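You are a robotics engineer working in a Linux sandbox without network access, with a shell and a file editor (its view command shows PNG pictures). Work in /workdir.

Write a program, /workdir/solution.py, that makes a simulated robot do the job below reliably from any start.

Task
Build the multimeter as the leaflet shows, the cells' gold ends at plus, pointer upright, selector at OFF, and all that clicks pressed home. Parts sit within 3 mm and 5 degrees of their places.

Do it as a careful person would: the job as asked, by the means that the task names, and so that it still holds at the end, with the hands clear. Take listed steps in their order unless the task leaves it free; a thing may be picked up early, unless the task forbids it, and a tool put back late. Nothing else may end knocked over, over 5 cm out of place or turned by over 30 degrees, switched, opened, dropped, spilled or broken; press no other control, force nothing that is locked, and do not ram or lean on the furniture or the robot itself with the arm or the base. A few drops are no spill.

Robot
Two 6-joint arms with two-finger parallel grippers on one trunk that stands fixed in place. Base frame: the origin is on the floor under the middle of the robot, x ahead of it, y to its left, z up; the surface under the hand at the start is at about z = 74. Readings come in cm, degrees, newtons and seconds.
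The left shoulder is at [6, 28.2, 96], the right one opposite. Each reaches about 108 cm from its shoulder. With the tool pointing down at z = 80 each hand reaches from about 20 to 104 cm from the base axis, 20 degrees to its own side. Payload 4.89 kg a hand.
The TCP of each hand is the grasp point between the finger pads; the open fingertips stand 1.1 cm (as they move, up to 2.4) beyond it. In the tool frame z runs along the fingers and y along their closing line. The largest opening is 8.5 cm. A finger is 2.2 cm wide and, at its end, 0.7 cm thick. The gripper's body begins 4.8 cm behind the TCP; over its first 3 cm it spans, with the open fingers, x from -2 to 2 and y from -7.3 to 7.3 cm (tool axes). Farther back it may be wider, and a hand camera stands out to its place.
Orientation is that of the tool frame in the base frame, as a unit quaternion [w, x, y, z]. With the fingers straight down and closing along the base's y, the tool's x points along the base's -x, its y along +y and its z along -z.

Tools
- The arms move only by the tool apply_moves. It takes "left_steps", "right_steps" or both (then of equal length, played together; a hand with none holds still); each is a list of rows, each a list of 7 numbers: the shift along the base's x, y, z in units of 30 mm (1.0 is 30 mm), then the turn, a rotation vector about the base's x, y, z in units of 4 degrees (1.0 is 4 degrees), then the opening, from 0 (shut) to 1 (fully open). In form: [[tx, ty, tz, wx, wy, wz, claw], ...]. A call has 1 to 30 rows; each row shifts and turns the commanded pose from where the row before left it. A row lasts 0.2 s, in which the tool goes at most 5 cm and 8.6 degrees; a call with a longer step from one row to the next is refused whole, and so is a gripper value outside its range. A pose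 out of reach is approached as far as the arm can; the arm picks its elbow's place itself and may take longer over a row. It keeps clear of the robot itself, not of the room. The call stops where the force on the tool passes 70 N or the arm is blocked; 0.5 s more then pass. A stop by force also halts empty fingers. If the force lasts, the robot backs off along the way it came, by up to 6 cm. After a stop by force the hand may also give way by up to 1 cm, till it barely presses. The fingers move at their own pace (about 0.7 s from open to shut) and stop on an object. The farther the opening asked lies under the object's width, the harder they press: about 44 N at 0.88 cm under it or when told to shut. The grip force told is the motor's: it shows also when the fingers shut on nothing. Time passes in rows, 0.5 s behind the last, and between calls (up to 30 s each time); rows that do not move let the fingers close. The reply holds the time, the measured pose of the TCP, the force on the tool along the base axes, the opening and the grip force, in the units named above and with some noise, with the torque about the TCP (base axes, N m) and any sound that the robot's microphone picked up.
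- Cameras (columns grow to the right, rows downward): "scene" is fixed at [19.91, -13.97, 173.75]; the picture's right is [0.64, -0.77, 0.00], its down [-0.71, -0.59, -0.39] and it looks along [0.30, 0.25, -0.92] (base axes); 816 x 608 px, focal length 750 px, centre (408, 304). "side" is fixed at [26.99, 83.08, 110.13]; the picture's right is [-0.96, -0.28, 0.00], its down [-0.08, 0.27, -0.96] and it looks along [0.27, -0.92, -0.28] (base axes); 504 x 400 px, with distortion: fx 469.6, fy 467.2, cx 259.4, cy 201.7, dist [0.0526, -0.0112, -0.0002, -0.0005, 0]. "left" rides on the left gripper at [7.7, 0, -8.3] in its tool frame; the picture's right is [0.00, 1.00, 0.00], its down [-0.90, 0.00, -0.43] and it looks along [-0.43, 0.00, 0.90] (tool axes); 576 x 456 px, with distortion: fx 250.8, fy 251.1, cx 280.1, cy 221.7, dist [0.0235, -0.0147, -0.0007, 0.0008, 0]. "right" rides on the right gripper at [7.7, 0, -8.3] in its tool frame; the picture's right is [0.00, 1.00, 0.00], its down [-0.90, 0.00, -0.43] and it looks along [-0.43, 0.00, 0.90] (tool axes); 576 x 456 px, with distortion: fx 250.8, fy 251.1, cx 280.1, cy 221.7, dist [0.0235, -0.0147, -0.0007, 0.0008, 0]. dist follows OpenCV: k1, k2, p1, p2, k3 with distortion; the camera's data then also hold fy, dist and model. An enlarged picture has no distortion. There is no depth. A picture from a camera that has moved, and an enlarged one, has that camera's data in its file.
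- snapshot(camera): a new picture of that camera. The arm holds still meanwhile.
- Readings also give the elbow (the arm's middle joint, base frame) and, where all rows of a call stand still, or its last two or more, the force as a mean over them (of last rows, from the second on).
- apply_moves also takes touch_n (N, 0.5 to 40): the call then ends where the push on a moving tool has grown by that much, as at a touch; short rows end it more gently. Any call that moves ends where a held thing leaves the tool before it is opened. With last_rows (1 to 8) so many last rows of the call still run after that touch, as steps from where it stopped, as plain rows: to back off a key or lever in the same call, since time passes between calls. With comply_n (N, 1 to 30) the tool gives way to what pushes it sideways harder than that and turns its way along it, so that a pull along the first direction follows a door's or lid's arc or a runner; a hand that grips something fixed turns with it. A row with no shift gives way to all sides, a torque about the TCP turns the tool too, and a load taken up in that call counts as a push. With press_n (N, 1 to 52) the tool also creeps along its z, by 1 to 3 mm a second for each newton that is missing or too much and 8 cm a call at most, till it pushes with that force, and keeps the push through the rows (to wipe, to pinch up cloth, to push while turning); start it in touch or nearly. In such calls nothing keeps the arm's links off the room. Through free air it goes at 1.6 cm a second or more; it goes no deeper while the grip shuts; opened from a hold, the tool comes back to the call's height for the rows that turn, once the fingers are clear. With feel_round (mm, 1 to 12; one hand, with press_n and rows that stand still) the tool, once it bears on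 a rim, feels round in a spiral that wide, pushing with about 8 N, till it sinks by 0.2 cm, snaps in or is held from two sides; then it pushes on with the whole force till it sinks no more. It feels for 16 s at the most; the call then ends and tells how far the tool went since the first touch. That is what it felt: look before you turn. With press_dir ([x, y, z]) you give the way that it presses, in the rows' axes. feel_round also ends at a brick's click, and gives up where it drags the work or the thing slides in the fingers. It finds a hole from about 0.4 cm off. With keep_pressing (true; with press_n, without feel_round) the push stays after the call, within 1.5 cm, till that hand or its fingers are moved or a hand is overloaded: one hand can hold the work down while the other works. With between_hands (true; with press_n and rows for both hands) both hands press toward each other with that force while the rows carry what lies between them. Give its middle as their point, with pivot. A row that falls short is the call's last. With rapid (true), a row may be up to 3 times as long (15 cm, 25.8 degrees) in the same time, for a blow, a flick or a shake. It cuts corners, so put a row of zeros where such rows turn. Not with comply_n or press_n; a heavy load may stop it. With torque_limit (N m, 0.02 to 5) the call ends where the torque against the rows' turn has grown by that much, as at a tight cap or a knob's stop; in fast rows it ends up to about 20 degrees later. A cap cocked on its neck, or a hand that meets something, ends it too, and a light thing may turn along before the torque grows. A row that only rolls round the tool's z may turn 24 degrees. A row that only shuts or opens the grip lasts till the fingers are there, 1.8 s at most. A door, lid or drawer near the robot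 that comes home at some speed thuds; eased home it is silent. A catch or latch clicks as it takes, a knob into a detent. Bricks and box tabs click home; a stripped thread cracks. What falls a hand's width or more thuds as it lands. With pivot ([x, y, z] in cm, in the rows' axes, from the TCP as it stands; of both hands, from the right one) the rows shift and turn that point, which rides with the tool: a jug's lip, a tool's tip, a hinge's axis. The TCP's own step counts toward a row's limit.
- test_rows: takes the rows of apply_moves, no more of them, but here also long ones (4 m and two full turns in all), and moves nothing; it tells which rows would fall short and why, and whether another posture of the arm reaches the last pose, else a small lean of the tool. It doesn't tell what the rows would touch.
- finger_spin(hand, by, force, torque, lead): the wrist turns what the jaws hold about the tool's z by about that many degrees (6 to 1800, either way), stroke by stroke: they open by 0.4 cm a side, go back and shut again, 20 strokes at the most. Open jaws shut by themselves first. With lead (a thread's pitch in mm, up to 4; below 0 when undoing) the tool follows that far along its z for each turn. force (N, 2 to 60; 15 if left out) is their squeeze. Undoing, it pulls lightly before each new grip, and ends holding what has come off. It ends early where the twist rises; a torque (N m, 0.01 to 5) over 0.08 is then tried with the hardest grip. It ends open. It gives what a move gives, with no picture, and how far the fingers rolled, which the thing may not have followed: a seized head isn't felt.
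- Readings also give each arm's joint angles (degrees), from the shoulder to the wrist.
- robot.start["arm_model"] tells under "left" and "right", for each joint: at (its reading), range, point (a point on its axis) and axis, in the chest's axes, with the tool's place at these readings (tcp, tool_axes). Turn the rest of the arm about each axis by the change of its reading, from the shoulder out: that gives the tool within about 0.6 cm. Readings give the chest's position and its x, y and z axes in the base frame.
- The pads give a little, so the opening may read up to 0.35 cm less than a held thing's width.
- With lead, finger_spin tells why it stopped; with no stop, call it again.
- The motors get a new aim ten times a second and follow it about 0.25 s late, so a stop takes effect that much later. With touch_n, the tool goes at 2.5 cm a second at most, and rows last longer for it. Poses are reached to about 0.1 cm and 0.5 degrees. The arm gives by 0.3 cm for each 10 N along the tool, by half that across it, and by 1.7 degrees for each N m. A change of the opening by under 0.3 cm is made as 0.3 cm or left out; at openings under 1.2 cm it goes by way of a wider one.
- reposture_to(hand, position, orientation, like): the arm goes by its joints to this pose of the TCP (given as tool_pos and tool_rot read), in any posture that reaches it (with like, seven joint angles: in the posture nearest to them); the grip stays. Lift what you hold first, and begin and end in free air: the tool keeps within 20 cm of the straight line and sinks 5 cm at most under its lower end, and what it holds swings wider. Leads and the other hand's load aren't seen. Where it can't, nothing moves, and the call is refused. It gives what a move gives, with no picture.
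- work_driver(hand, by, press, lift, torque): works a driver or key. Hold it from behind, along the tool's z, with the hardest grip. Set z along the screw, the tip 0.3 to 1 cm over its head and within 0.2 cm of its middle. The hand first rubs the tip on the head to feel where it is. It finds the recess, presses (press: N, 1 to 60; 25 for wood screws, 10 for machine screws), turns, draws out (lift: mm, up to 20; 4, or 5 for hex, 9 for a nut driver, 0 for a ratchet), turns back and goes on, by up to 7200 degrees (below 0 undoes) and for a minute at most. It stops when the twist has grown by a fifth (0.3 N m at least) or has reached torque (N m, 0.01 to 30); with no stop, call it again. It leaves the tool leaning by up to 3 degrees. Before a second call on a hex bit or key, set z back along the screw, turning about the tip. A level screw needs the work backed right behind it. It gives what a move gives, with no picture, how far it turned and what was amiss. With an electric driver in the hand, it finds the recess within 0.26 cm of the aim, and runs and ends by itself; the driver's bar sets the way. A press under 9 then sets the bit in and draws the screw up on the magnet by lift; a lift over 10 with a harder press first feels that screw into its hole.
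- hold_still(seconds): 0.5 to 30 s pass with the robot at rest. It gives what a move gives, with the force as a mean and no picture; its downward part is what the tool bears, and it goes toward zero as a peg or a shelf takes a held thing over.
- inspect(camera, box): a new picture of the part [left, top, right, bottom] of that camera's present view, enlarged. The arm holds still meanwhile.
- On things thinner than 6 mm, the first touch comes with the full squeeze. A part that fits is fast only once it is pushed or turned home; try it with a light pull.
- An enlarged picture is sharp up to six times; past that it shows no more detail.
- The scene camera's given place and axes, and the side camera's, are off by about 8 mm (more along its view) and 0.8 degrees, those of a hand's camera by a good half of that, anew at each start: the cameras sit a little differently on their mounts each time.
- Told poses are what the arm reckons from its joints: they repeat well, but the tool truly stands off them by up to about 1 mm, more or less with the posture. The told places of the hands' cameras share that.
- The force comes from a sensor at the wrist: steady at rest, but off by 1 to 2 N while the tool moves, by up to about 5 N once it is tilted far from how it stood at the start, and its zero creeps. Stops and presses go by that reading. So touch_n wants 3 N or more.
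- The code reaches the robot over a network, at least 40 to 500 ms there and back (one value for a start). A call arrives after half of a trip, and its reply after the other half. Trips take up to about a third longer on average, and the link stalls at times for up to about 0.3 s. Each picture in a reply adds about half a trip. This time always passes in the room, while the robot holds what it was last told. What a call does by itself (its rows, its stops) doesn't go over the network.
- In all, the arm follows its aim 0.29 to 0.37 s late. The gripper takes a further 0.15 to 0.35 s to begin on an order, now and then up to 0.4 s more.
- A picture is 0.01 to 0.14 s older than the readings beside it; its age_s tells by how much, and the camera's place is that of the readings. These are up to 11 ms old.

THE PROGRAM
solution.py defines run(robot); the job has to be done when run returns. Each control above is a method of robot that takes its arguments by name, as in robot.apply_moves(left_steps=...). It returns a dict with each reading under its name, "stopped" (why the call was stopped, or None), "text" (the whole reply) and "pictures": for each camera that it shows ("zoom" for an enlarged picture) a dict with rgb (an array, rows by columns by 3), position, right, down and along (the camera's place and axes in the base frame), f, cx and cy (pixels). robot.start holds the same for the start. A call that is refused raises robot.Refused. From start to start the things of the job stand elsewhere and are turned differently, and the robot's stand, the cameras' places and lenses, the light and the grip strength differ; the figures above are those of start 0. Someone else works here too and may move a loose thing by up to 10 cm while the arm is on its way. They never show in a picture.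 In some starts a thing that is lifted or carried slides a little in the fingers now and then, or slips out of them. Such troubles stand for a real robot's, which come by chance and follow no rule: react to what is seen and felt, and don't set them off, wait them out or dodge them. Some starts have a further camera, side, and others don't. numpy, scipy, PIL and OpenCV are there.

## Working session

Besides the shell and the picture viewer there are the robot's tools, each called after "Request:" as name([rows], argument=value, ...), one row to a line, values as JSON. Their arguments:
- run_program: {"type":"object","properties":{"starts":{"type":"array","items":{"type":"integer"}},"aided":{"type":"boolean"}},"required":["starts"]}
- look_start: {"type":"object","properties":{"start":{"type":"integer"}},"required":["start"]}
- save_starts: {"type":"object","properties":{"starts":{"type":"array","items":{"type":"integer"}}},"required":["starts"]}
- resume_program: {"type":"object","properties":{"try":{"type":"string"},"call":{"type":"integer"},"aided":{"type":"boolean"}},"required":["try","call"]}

Start 0 reads:
t: 0.0
left_tool_pos: [52.84, 28.48, 105.4]
left_tool_rot: [0.0, 0.0, 1.0, 0.0]
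left_contact_force: [0.0, 0.0, 0.0]
left_wrist_torque: [0.0, 0.0, 0.0]
left_width: 8.52
left_finger_force: 0.1
left_joint angles: [0.2, -1.7, 0.0, 104.8, 103.1, 90.0, 0.2]
left_elbow: [4.7, 41.28, 138.53]
right_tool_pos: [62.83, -18.67, 107.58]
right_tool_rot: [0.0, 0.0, 1.0, 0.0]
right_contact_force: [0.0, 0.0, 0.0]
right_wrist_torque: [0.0, 0.0, 0.0]
right_width: 8.52
right_finger_force: 0.1
right_joint angles: [9.7, 15.1, 0.0, 82.6, 97.7, 90.0, 9.7]
right_elbow: [16.8, -39.4, 137.03]
chest position: [0.02, 0.0, 96.01]
chest axes: [[1.0, 0.0, 0.0], [0.0, 1.0, 0.0], [0.0, 0.0, 1.0]]
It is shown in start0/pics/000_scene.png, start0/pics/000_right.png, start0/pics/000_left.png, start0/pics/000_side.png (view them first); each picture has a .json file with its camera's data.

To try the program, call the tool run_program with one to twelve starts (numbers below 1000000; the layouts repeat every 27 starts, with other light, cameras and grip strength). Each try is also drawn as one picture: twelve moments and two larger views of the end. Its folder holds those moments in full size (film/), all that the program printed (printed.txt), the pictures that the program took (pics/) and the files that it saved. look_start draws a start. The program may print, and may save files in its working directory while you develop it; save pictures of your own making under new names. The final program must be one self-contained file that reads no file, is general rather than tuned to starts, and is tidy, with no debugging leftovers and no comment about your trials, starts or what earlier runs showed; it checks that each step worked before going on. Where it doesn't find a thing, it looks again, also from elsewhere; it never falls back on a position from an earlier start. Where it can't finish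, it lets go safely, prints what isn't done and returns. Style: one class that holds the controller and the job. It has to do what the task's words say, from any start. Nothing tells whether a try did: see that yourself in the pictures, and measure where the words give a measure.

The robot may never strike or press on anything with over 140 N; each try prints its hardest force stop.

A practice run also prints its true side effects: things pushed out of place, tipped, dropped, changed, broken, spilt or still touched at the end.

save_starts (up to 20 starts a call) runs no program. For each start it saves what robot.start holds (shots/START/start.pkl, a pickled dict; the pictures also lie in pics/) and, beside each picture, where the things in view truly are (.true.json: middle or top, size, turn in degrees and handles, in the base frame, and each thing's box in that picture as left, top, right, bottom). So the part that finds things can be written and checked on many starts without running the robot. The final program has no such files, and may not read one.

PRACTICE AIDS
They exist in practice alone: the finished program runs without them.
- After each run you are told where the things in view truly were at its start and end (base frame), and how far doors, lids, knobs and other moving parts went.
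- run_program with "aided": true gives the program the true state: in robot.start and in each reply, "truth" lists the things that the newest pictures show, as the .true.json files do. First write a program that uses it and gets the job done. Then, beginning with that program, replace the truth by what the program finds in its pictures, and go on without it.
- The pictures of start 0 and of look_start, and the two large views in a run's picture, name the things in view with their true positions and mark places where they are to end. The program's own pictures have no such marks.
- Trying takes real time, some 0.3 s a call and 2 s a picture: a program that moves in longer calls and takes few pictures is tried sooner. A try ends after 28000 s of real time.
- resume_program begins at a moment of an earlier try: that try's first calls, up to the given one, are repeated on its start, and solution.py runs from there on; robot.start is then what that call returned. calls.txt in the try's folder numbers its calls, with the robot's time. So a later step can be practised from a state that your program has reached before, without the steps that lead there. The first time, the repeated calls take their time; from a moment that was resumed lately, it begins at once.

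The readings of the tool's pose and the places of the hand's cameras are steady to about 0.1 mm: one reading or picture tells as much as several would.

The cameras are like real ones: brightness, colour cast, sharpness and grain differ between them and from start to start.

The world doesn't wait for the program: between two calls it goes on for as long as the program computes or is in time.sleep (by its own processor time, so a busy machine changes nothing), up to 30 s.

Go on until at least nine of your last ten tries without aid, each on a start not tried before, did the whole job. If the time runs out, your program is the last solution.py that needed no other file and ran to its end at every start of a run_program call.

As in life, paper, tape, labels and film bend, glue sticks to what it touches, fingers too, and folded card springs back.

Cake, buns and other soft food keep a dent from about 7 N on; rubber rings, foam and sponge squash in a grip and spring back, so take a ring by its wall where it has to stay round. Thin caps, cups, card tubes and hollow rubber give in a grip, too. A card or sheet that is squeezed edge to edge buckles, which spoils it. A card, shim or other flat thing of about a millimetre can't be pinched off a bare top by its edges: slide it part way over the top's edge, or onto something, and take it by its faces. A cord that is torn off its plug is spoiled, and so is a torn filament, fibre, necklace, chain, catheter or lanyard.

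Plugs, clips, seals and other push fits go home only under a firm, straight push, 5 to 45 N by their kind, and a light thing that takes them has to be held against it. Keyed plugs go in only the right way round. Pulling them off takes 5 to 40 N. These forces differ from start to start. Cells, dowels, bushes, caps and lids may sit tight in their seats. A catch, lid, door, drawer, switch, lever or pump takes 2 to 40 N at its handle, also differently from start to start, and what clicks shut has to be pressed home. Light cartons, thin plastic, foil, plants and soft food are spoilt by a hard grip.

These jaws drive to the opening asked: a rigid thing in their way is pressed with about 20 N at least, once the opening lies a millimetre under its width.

```bash
cd /workdir; ls -laR . | head -50; nproc; free -g; python3 -c "import cv2, scipy, numpy; print(cv2.__version__, scipy.__version__, numpy.__version__)"; for f in start0/pics/*.json; do echo $f; cat $f; echo; done
```

```text
.:
total 16
drwxr-xr-x  4 agent agent 4096 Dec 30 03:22 .
drwxr-xr-x 22 root  root  4096 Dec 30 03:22 ..
drwxr-xr-x  2 agent agent 4096 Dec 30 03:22 pics
drwxr-xr-x  3 agent agent 4096 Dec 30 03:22 start0

./pics:
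total 8
drwxr-xr-x 2 agent agent 4096 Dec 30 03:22 .
drwxr-xr-x 4 agent agent 4096 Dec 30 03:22 ..

./start0:
total 12
drwxr-xr-x 3 agent agent 4096 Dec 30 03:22 .
drwxr-xr-x 4 agent agent 4096 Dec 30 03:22 ..
drwxr-xr-x 2 agent agent 4096 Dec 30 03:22 pics

./start0/pics:
total 1824
drwxr-xr-x 2 agent agent   4096 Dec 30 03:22 .
drwxr-xr-x 3 agent agent   4096 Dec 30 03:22 ..
-rw-r--r-- 1 agent agent    273 Jan  1  1970 000_left.json
-rw-r--r-- 1 agent agent 395177 Jan  1  1970 000_left.png
-rw-r--r-- 1 agent agent    274 Jan  1  1970 000_right.json
-rw-r--r-- 1 agent agent 354134 Jan  1  1970 000_right.png
-rw-r--r-- 1 agent agent    196 Jan  1  1970 000_scene.json
-rw-r--r-- 1 agent agent 759513 Jan  1  1970 000_scene.png
-rw-r--r-- 1 agent agent    273 Jan  1  1970 000_side.json
-rw-r--r-- 1 agent agent 326441 Jan  1  1970 000_side.png
2
               total        used        free      shared  buff/cache   available
Mem:               3           0           3           0           0           3
Swap:              0           0           0
4.12.0 1.16.1 2.3.5
start0/pics/000_left.json
{"position": [45.17, 28.44, 113.77], "right": [0.0013, 1.0, -0.0012], "down": [0.9027, -0.0006, 0.4302], "along": [0.4302, -0.0017, -0.9027], "f": 250.8, "cx": 280.1, "cy": 221.7, "fy": 251.1, "dist": [0.0235, -0.0147, -0.0007, 0.0008, 0], "model": "radial", "age_s": 0.03}
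start0/pics/000_right.json
{"position": [55.12, -18.71, 115.85], "right": [0.0015, 1.0, -0.0018], "down": [0.9026, -0.0006, 0.4306], "along": [0.4306, -0.0022, -0.9026], "f": 250.8, "cx": 280.1, "cy": 221.7, "fy": 251.1, "dist": [0.0235, -0.0147, -0.0007, 0.0008, 0], "model": "radial", "age_s": 0.04}
start0/pics/000_scene.json
{"position": [19.91, -13.97, 173.75], "right": [0.6375, -0.7704, 0.0], "down": [-0.7104, -0.5879, -0.387], "along": [0.2982, 0.2467, -0.9221], "f": 750.0, "cx": 408.0, "cy": 304.0, "age_s": 0.093}
start0/pics/000_side.json
{"position": [26.99, 83.08, 110.13], "right": [-0.9596, -0.2813, 0.0], "down": [-0.0787, 0.2686, -0.96], "along": [0.27, -0.9213, -0.2799], "f": 469.6, "cx": 259.4, "cy": 201.7, "fy": 467.2, "dist": [0.0526, -0.0112, -0.0002, -0.0005, 0], "model": "radial", "age_s": 0.051}
```

View /workdir/start0/pics/000_scene.png

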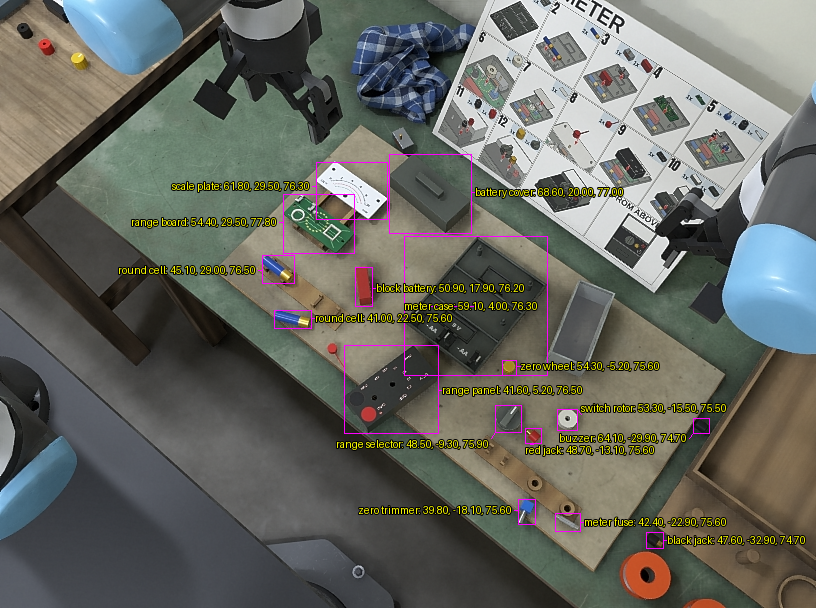

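View /workdir/start0/pics/000_right.png

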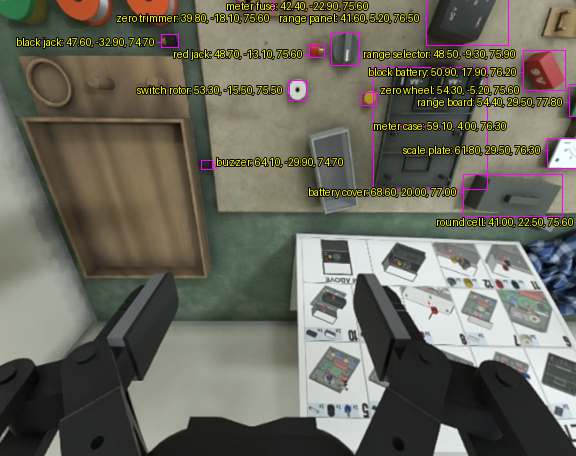

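View /workdir/start0/pics/000_left.png

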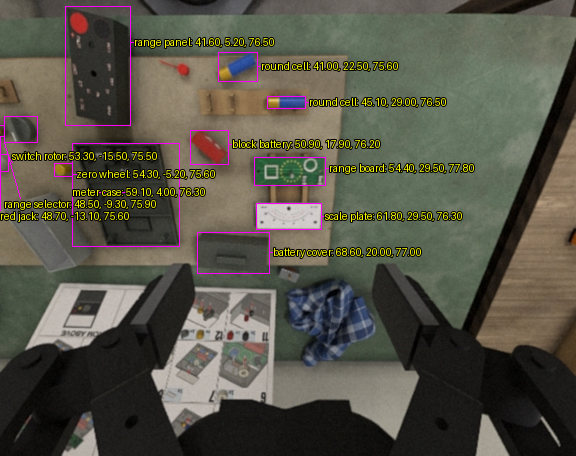

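View /workdir/start0/pics/000_side.png

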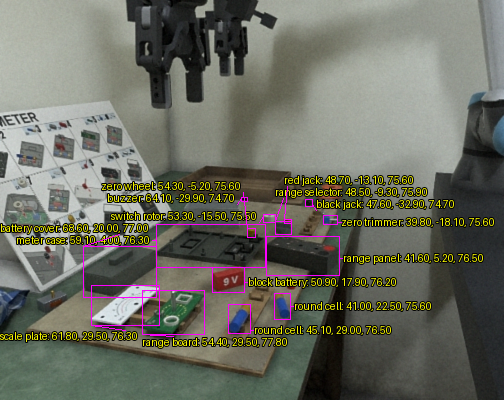

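Request:
save_starts(starts=[0,1,2,3,4,5,6,7,8,9,10,11,12,13,14,15,16,17,18,19])

```text
shots/0: start.pkl, pics/000_scene.true.json, pics/000_right.true.json, pics/000_left.true.json, pics/000_side.true.json
shots/1: start.pkl, pics/000_scene.true.json, pics/000_right.true.json, pics/000_left.true.json, pics/000_side.true.json
shots/2: start.pkl, pics/000_scene.true.json, pics/000_right.true.json, pics/000_left.true.json, pics/000_side.true.json
shots/3: start.pkl, pics/000_scene.true.json, pics/000_right.true.json, pics/000_left.true.json, pics/000_side.true.json
shots/4: start.pkl, pics/000_scene.true.json, pics/000_right.true.json, pics/000_left.true.json, pics/000_side.true.json
shots/5: start.pkl, pics/000_scene.true.json, pics/000_right.true.json, pics/000_left.true.json, pics/000_side.true.json
shots/6: start.pkl, pics/000_scene.true.json, pics/000_right.true.json, pics/000_left.true.json, pics/000_side.true.json
shots/7: start.pkl, pics/000_scene.true.json, pics/000_right.true.json, pics/000_left.true.json, pics/000_side.true.json
shots/8: start.pkl, pics/000_scene.true.json, pics/000_right.true.json, pics/000_left.true.json, pics/000_side.true.json
shots/9: start.pkl, pics/000_scene.true.json, pics/000_right.true.json, pics/000_left.true.json, pics/000_side.true.json
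shots/10: start.pkl, pics/000_scene.true.json, pics/000_right.true.json, pics/000_left.true.json, pics/000_side.true.json
shots/11: start.pkl, pics/000_scene.true.json, pics/000_right.true.json, pics/000_left.true.json, pics/000_side.true.json
shots/12: start.pkl, pics/000_scene.true.json, pics/000_right.true.json, pics/000_left.true.json, pics/000_side.true.json
shots/13: start.pkl, pics/000_scene.true.json, pics/000_right.true.json, pics/000_left.true.json, pics/000_side.true.json
shots/14: start.pkl, pics/000_scene.true.json, pics/000_right.true.json, pics/000_left.true.json, pics/000_side.true.json
shots/15: start.pkl, pics/000_scene.true.json, pics/000_right.true.json, pics/000_left.true.json, pics/000_side.true.json
shots/16: start.pkl, pics/000_scene.true.json, pics/000_right.true.json, pics/000_left.true.json, pics/000_side.true.json
shots/17: start.pkl, pics/000_scene.true.json, pics/000_right.true.json, pics/000_left.true.json, pics/000_side.true.json
shots/18: start.pkl, pics/000_scene.true.json, pics/000_right.true.json, pics/000_left.true.json, pics/000_side.true.json
shots/19: start.pkl, pics/000_scene.true.json, pics/000_right.true.json, pics/000_left.true.json, pics/000_side.true.json
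```

```bash
cd /workdir; ls -R shots | head -40; cat shots/0/pics/*scene*.true.json
```

```text
shots:
0
1
10
11
12
13
14
15
16
17
18
19
2
3
4
5
6
7
8
9

shots/0:
pics
start.pkl

shots/0/pics:
000_left.json
000_left.png
000_left.true.json
000_right.json
000_right.png
000_right.true.json
000_scene.json
000_scene.png
000_scene.true.json
000_side.json
000_side.png
000_side.true.json

{"time_s": 0.0, "things": [{"name": "meter case", "centre": [59.1, 4.0, 76.3], "size": [12.4, 17.1, 2.9], "yaw": -90.0, "tilt": 0, "foot_top_z": [74.9, 77.8], "box": [404, 236, 547, 375]}, {"name": "block battery", "centre": [50.9, 17.9, 76.2], "size": [4.8, 1.7, 2.6], "yaw": -133.0, "tilt": 0, "foot_top_z": [74.9, 77.5], "box": [355, 267, 372, 306]}, {"name": "switch rotor", "centre": [53.3, -15.5, 75.5], "size": [2.5, 2.5, 1.2], "yaw": 114.0, "tilt": 0, "foot_top_z": [74.9, 76.1], "box": [557, 409, 577, 430]}, {"name": "scale plate", "centre": [61.8, 29.5, 76.3], "size": [10.4, 4.4, 0.2], "yaw": -90.0, "tilt": 0, "foot_top_z": [76.2, 76.4], "box": [316, 162, 387, 219]}, {"name": "round cell", "centre": [45.1, 29.0, 76.5], "size": [5.0, 1.4, 1.4], "yaw": -90.0, "tilt": 0, "foot_top_z": [75.8, 77.2], "box": [262, 255, 294, 283]}, {"name": "round cell", "centre": [41.0, 22.5, 75.6], "size": [5.0, 1.4, 1.4], "yaw": -67.0, "tilt": 0, "foot_top_z": [74.9, 76.3], "box": [274, 310, 311, 328]}, {"name": "battery cover", "centre": [68.6, 20.0, 77.0], "size": [11.7, 5.2, 4.3], "yaw": -95.0, "tilt": 0, "foot_top_z": [74.9, 79.2], "box": [389, 154, 471, 233]}, {"name": "range board", "centre": [54.4, 29.5, 77.8], "size": [10.4, 4.2, 3.3], "yaw": -90.0, "tilt": 0, "foot_top_z": [76.2, 79.5], "box": [283, 194, 354, 253]}, {"name": "meter fuse", "centre": [42.4, -22.9, 75.6], "size": [3.2, 0.6, 0.6], "yaw":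 98.0, "tilt": 0, "foot_top_z": [75.3, 75.9], "box": [555, 513, 580, 531]}, {"name": "buzzer", "centre": [64.1, -29.9, 74.7], "size": [1.4, 1.4, 1.4], "yaw": 0.0, "tilt": 90, "foot_top_z": [73.9, 75.5], "box": [693, 418, 709, 433]}, {"name": "zero trimmer", "centre": [39.8, -18.1, 75.6], "size": [1.4, 1.4, 3.0], "yaw": -169.0, "tilt": 90, "foot_top_z": [74.9, 76.3], "box": [518, 499, 535, 524]}, {"name": "range panel", "centre": [41.6, 5.2, 76.5], "size": [11.7, 5.2, 3.2], "yaw": 167.0, "tilt": 0, "foot_top_z": [74.9, 78.1], "box": [344, 345, 438, 433]}, {"name": "range selector", "centre": [48.5, -9.3, 75.9], "size": [3.4, 3.4, 2.1], "yaw": -89.0, "tilt": 0, "foot_top_z": [74.9, 77.0], "box": [495, 405, 521, 432]}, {"name": "zero wheel", "centre": [54.3, -5.2, 75.6], "size": [1.7, 1.7, 1.4], "yaw": 36.0, "tilt": 0, "foot_top_z": [74.9, 76.3], "box": [502, 360, 516, 375]}, {"name": "red jack", "centre": [48.7, -13.1, 75.6], "size": [1.4, 1.4, 1.9], "yaw": -5.0, "tilt": 90, "foot_top_z": [74.8, 76.4], "box": [525, 428, 541, 443]}, {"name": "black jack", "centre": [47.6, -32.9, 74.7], "size": [1.4, 1.4, 1.9], "yaw": -178.0, "tilt": 90, "foot_top_z": [73.7, 75.7], "box": [646, 532, 663, 548]}]}
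```

```bash
cd /workdir; cat > mont.py <<'E'
import sys,cv2,numpy as np
def mont(files,out,cols=2,scale=1.0):
    ims=[cv2.imread(f) for f in files]
    h=max(i.shape[0] for i in ims);w=max(i.shape[1] for i in ims)
    rows=(len(ims)+cols-1)//cols
    M=np.zeros((rows*h,cols*w,3),np.uint8)
    for k,i in enumerate(ims):
        M[k//cols*h:k//cols*h+i.shape[0],k%cols*w:k%cols*w+i.shape[1]]=i
    if scale!=1: M=cv2.resize(M,None,fx=scale,fy=scale,interpolation=cv2.INTER_AREA if scale<1 else cv2.INTER_CUBIC)
    cv2.imwrite(out,M)
if __name__=='__main__':
    mont(sys.argv[4:],sys.argv[1],int(sys.argv[2]),float(sys.argv[3]))
E
mkdir -p v; python3 mont.py v/a.png 2 1 shots/{0,1,2,3}/pics/000_scene.png;  python3 mont.py v/b.png 2 1 shots/{4,5,6,7}/pics/000_scene.png
python3 -c "
import pickle
s=pickle.load(open('shots/0/start.pkl','rb'))
for k,v in s.items():
    if k=='pictures':
        for c,p in v.items(): print(c,{a:(b if a!='rgb' else b.shape) for a,b in p.items()})
    else: print(k,v)
"
```

```text
stopped None
text t: 0.0
left_tool_pos: [52.84, 28.48, 105.4]
left_tool_rot: [0.0, 0.0, 1.0, 0.0]
left_contact_force: [0.0, 0.0, 0.0]
left_wrist_torque: [0.0, 0.0, 0.0]
left_width: 8.52
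left_finger_force: 0.1
left_joint angles: [0.2, -1.7, 0.0, 104.8, 103.1, 90.0, 0.2]
left_elbow: [4.7, 41.28, 138.53]
right_tool_pos: [62.83, -18.67, 107.58]
right_tool_rot: [0.0, 0.0, 1.0, 0.0]
right_contact_force: [0.0, 0.0, 0.0]
right_wrist_torque: [0.0, 0.0, 0.0]
right_width: 8.52
right_finger_force: 0.1
right_joint angles: [9.7, 15.1, 0.0, 82.6, 97.7, 90.0, 9.7]
right_elbow: [16.8, -39.4, 137.03]
chest position: [0.02, 0.0, 96.01]
chest axes: [[1.0, 0.0, 0.0], [0.0, 1.0, 0.0], [0.0, 0.0, 1.0]]
t 0.0
left_tool_pos [52.84, 28.48, 105.4]
left_tool_rot [0.0, 0.0, 1.0, 0.0]
left_contact_force [0.0, 0.0, 0.0]
left_wrist_torque [0.0, 0.0, 0.0]
left_width 8.52
left_finger_force 0.1
left_joint angles [0.2, -1.7, 0.0, 104.8, 103.1, 90.0, 0.2]
left_elbow [4.7, 41.28, 138.53]
right_tool_pos [62.83, -18.67, 107.58]
right_tool_rot [0.0, 0.0, 1.0, 0.0]
right_contact_force [0.0, 0.0, 0.0]
right_wrist_torque [0.0, 0.0, 0.0]
right_width 8.52
right_finger_force 0.1
right_joint angles [9.7, 15.1, 0.0, 82.6, 97.7, 90.0, 9.7]
right_elbow [16.8, -39.4, 137.03]
chest position [0.02, 0.0, 96.01]
chest axes [[1.0, 0.0, 0.0], [0.0, 1.0, 0.0], [0.0, 0.0, 1.0]]
scene {'position': array([ 19.91, -13.97, 173.75]), 'right': array([ 0.6375, -0.7704,  0.    ]), 'down': array([-0.7104, -0.5879, -0.387 ]), 'along': array([ 0.2982,  0.2467, -0.9221]), 'f': 750.0, 'cx': 408.0, 'cy': 304.0, 'age_s': 0.093, 'rgb': (608, 816, 3)}
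right {'position': array([ 55.12, -18.71, 115.85]), 'right': array([ 0.0015,  1.    , -0.0018]), 'down': array([ 9.026e-01, -6.000e-04,  4.306e-01]), 'along': array([ 0.4306, -0.0022, -0.9026]), 'f': 250.8, 'cx': 280.1, 'cy': 221.7, 'fy': 251.1, 'dist': array([ 0.0235, -0.0147, -0.0007,  0.0008,  0.    ]), 'model': 'radial', 'age_s': 0.04, 'rgb': (456, 576, 3)}
left {'position': array([ 45.17,  28.44, 113.77]), 'right': array([ 0.0013,  1.    , -0.0012]), 'down': array([ 9.027e-01, -6.000e-04,  4.302e-01]), 'along': array([ 0.4302, -0.0017, -0.9027]), 'f': 250.8, 'cx': 280.1, 'cy': 221.7, 'fy': 251.1, 'dist': array([ 0.0235, -0.0147, -0.0007,  0.0008,  0.    ]), 'model': 'radial', 'age_s': 0.03, 'rgb': (456, 576, 3)}
side {'position': array([ 26.99,  83.08, 110.13]), 'right': array([-0.9596, -0.2813,  0.    ]), 'down': array([-0.0787,  0.2686, -0.96  ]), 'along': array([ 0.27  , -0.9213, -0.2799]), 'f': 469.6, 'cx': 259.4, 'cy': 201.7, 'fy': 467.2, 'dist': array([ 0.0526, -0.0112, -0.0002, -0.0005,  0.    ]), 'model': 'radial', 'age_s': 0.051, 'rgb': (400, 504, 3)}
arm_model {'left': {'at': [0.18, -1.75, 0.0, 104.83, 103.09, 90.03, 0.19], 'range': [[-170.0, 170.0], [-95.0, 112.0], [0.0, 0.0], [2.0, 164.0], [-66.0, 273.0], [-170.0, 170.0], [-175.0, 175.0]], 'point': [[6.0, 42.0, 0.0], [5.96, 28.2, 0.0], [5.96, 28.2, 0.0], [4.7, 41.3, 42.48], [42.88, 41.18, 33.6], [42.84, 28.48, 33.6], [52.84, 28.46, 23.6]], 'axis': [[0.0, 0.0, -1.0], [0.0031, 1.0, 0.0], [0.0, 0.0, 0.0], [0.0031, 1.0, 0.0], [-0.0031, -1.0, 0.0], [1.0, -0.0031, 0.0], [0.0, -0.0005, 1.0]], 'slides': [False, False, False, False, False, False, False], 'tcp': [52.84, 28.47, 9.4], 'tool_axes': [[-1.0, -0.0002, 0.0], [-0.0002, 1.0, 0.0005], [0.0, 0.0005, -1.0]]}, 'right': {'at': [9.74, 15.13, 0.0, 82.57, 97.73, 90.0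, 9.75], 'range': [[-170.0, 170.0], [-95.0, 112.0], [0.0, 0.0], [2.0, 164.0], [-66.0, 273.0], [-170.0, 170.0], [-175.0, 175.0]], 'point': [[6.0, -42.0, 0.0], [3.66, -28.4, 0.0], [3.66, -28.4, 0.0], [16.81, -39.43, 41.03], [55.1, -32.86, 35.77], [52.95, -20.34, 35.77], [62.81, -18.65, 25.78]], 'axis': [[0.0, 0.0, 1.0], [-0.1692, 0.9856, 0.0], [0.0, 0.0, 0.0], [-0.1692, 0.9856, 0.0], [0.1692, -0.9856, 0.0], [-0.9856, -0.1692, -0.0005], [0.0004, 0.0001, -1.0]], 'slides': [False, False, False, False, False, False, False], 'tcp': [62.82, -18.65, 11.57], 'tool_axes': [[-1.0, 0.0001, -0.0004], [0.0001, 1.0, 0.0001], [0.0004, 0.0001, -1.0]]}}
```

View /workdir/v/a.png

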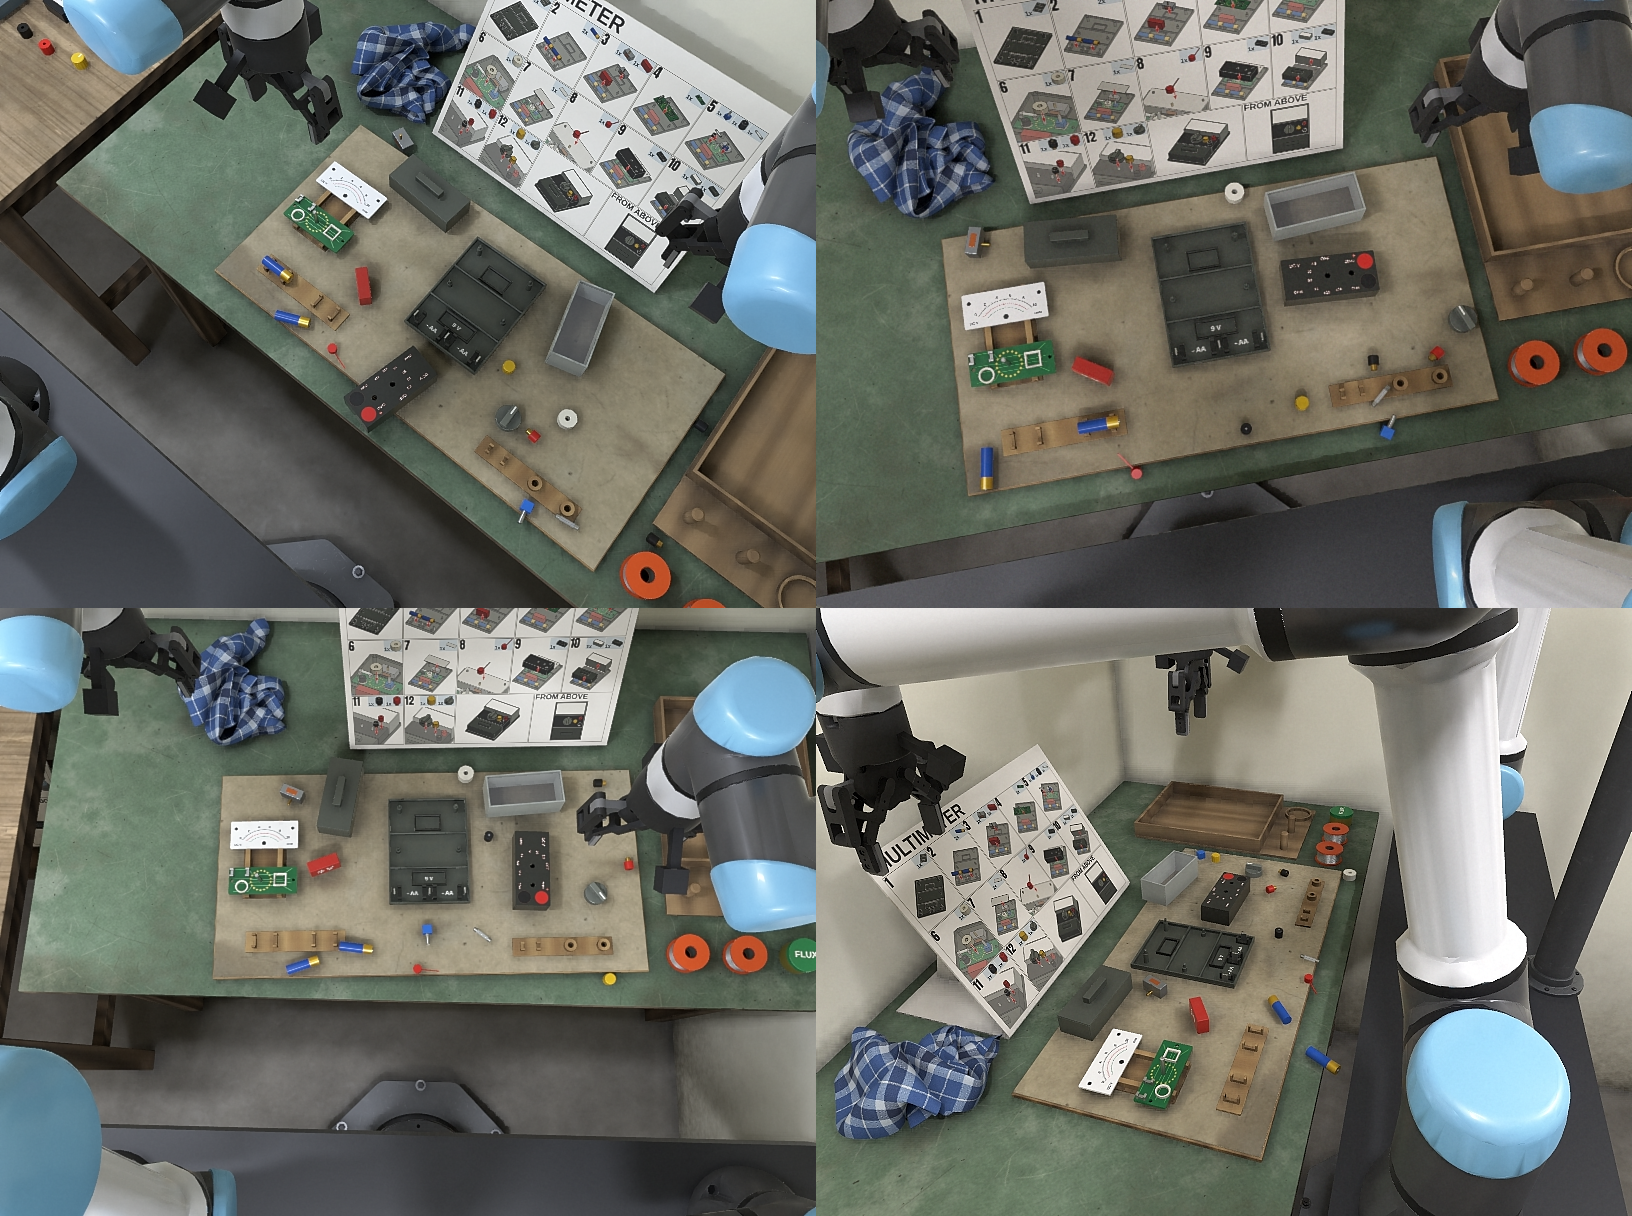

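View /workdir/v/b.png

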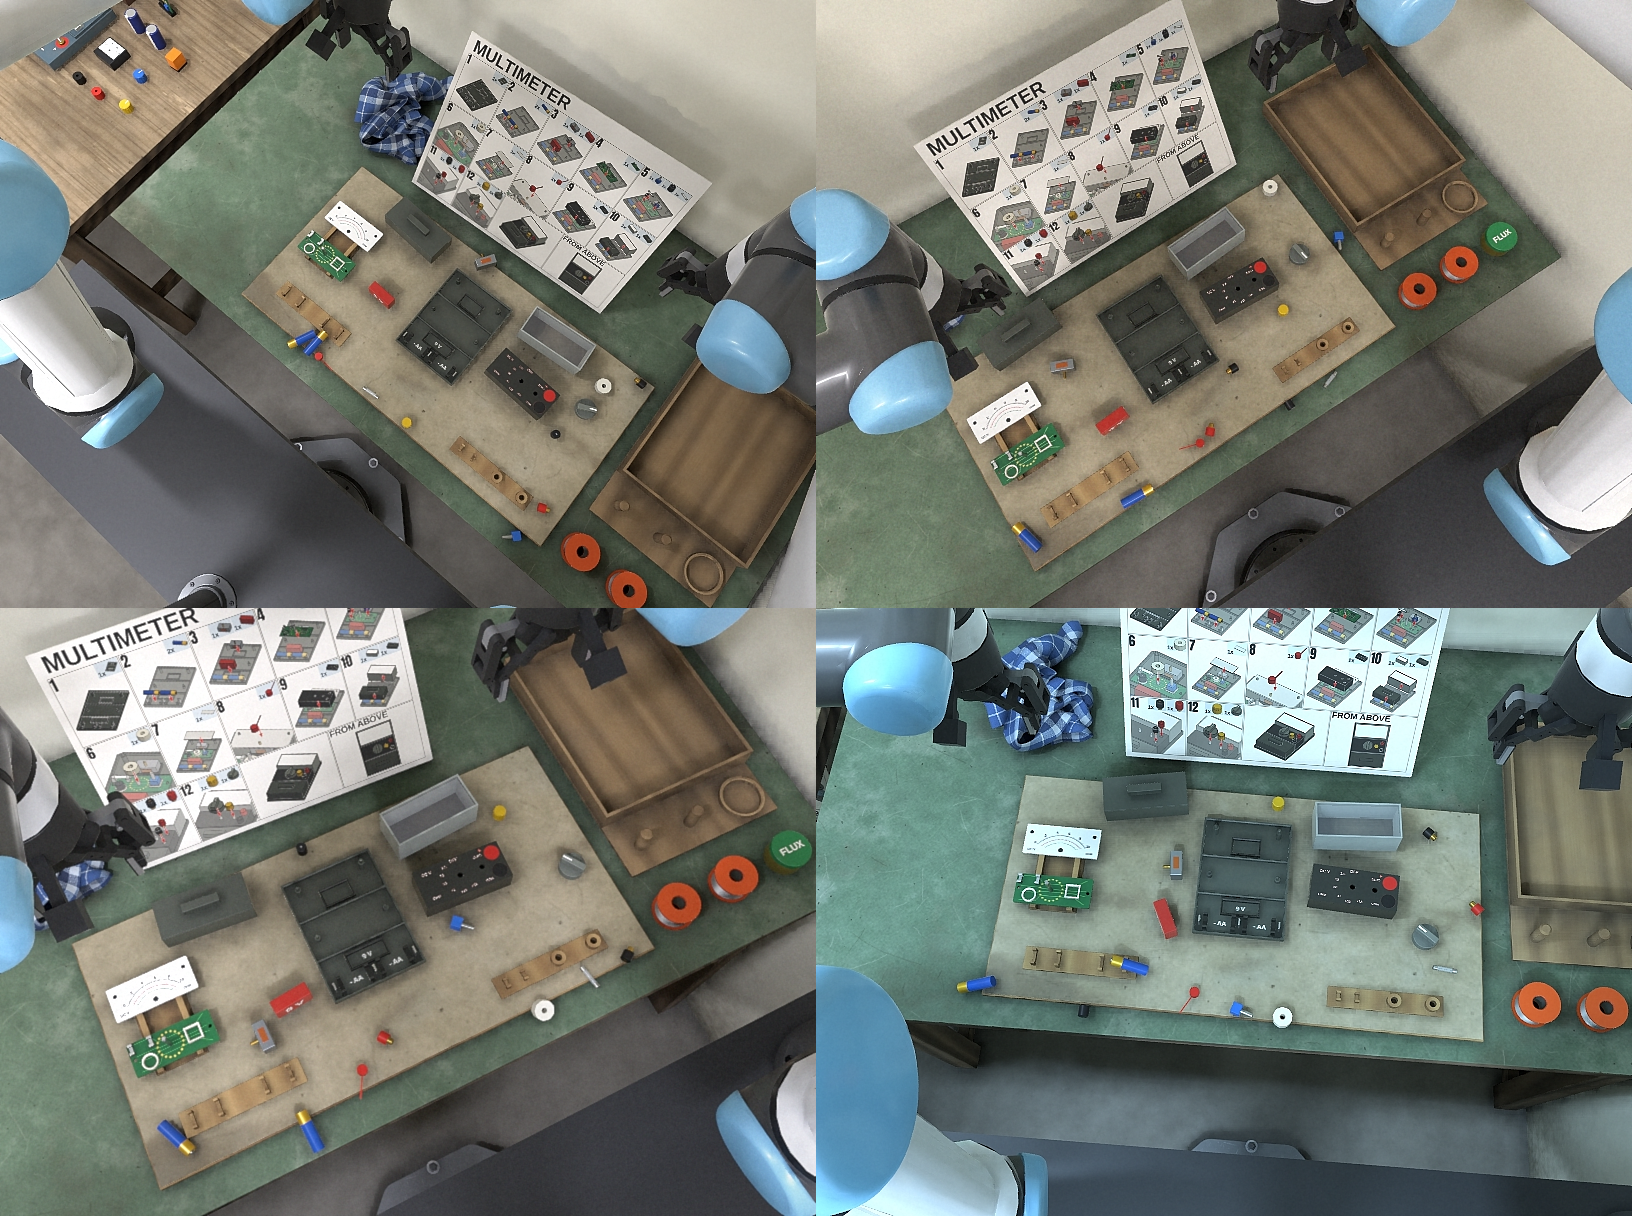

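Request:
save_starts(starts=[20,21,22,23,24,25,26,27,28,29,30,31,32,33,34,35,36,37,38,39])

```text
shots/20: start.pkl, pics/000_scene.true.json, pics/000_right.true.json, pics/000_left.true.json, pics/000_side.true.json
shots/21: start.pkl, pics/000_scene.true.json, pics/000_right.true.json, pics/000_left.true.json, pics/000_side.true.json
shots/22: start.pkl, pics/000_scene.true.json, pics/000_right.true.json, pics/000_left.true.json, pics/000_side.true.json
shots/23: start.pkl, pics/000_scene.true.json, pics/000_right.true.json, pics/000_left.true.json, pics/000_side.true.json
shots/24: start.pkl, pics/000_scene.true.json, pics/000_right.true.json, pics/000_left.true.json, pics/000_side.true.json
shots/25: start.pkl, pics/000_scene.true.json, pics/000_right.true.json, pics/000_left.true.json, pics/000_side.true.json
shots/26: start.pkl, pics/000_scene.true.json, pics/000_right.true.json, pics/000_left.true.json, pics/000_side.true.json
shots/27: start.pkl, pics/000_scene.true.json, pics/000_right.true.json, pics/000_left.true.json, pics/000_side.true.json
shots/28: start.pkl, pics/000_scene.true.json, pics/000_right.true.json, pics/000_left.true.json, pics/000_side.true.json
shots/29: start.pkl, pics/000_scene.true.json, pics/000_right.true.json, pics/000_left.true.json, pics/000_side.true.json
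shots/30: start.pkl, pics/000_scene.true.json, pics/000_right.true.json, pics/000_left.true.json, pics/000_side.true.json
shots/31: start.pkl, pics/000_scene.true.json, pics/000_right.true.json, pics/000_left.true.json, pics/000_side.true.json
shots/32: start.pkl, pics/000_scene.true.json, pics/000_right.true.json, pics/000_left.true.json, pics/000_side.true.json
shots/33: start.pkl, pics/000_scene.true.json, pics/000_right.true.json, pics/000_left.true.json, pics/000_side.true.json
shots/34: start.pkl, pics/000_scene.true.json, pics/000_right.true.json, pics/000_left.true.json, pics/000_side.true.json
shots/35: start.pkl, pics/000_scene.true.json, pics/000_right.true.json, pics/000_left.true.json, pics/000_side.true.json
shots/36: start.pkl, pics/000_scene.true.json, pics/000_right.true.json, pics/000_left.true.json, pics/000_side.true.json
shots/37: start.pkl, pics/000_scene.true.json, pics/000_right.true.json, pics/000_left.true.json, pics/000_side.true.json
shots/38: start.pkl, pics/000_scene.true.json, pics/000_right.true.json, pics/000_left.true.json, pics/000_side.true.json
shots/39: start.pkl, pics/000_scene.true.json, pics/000_right.true.json, pics/000_left.true.json, pics/000_side.true.json
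```

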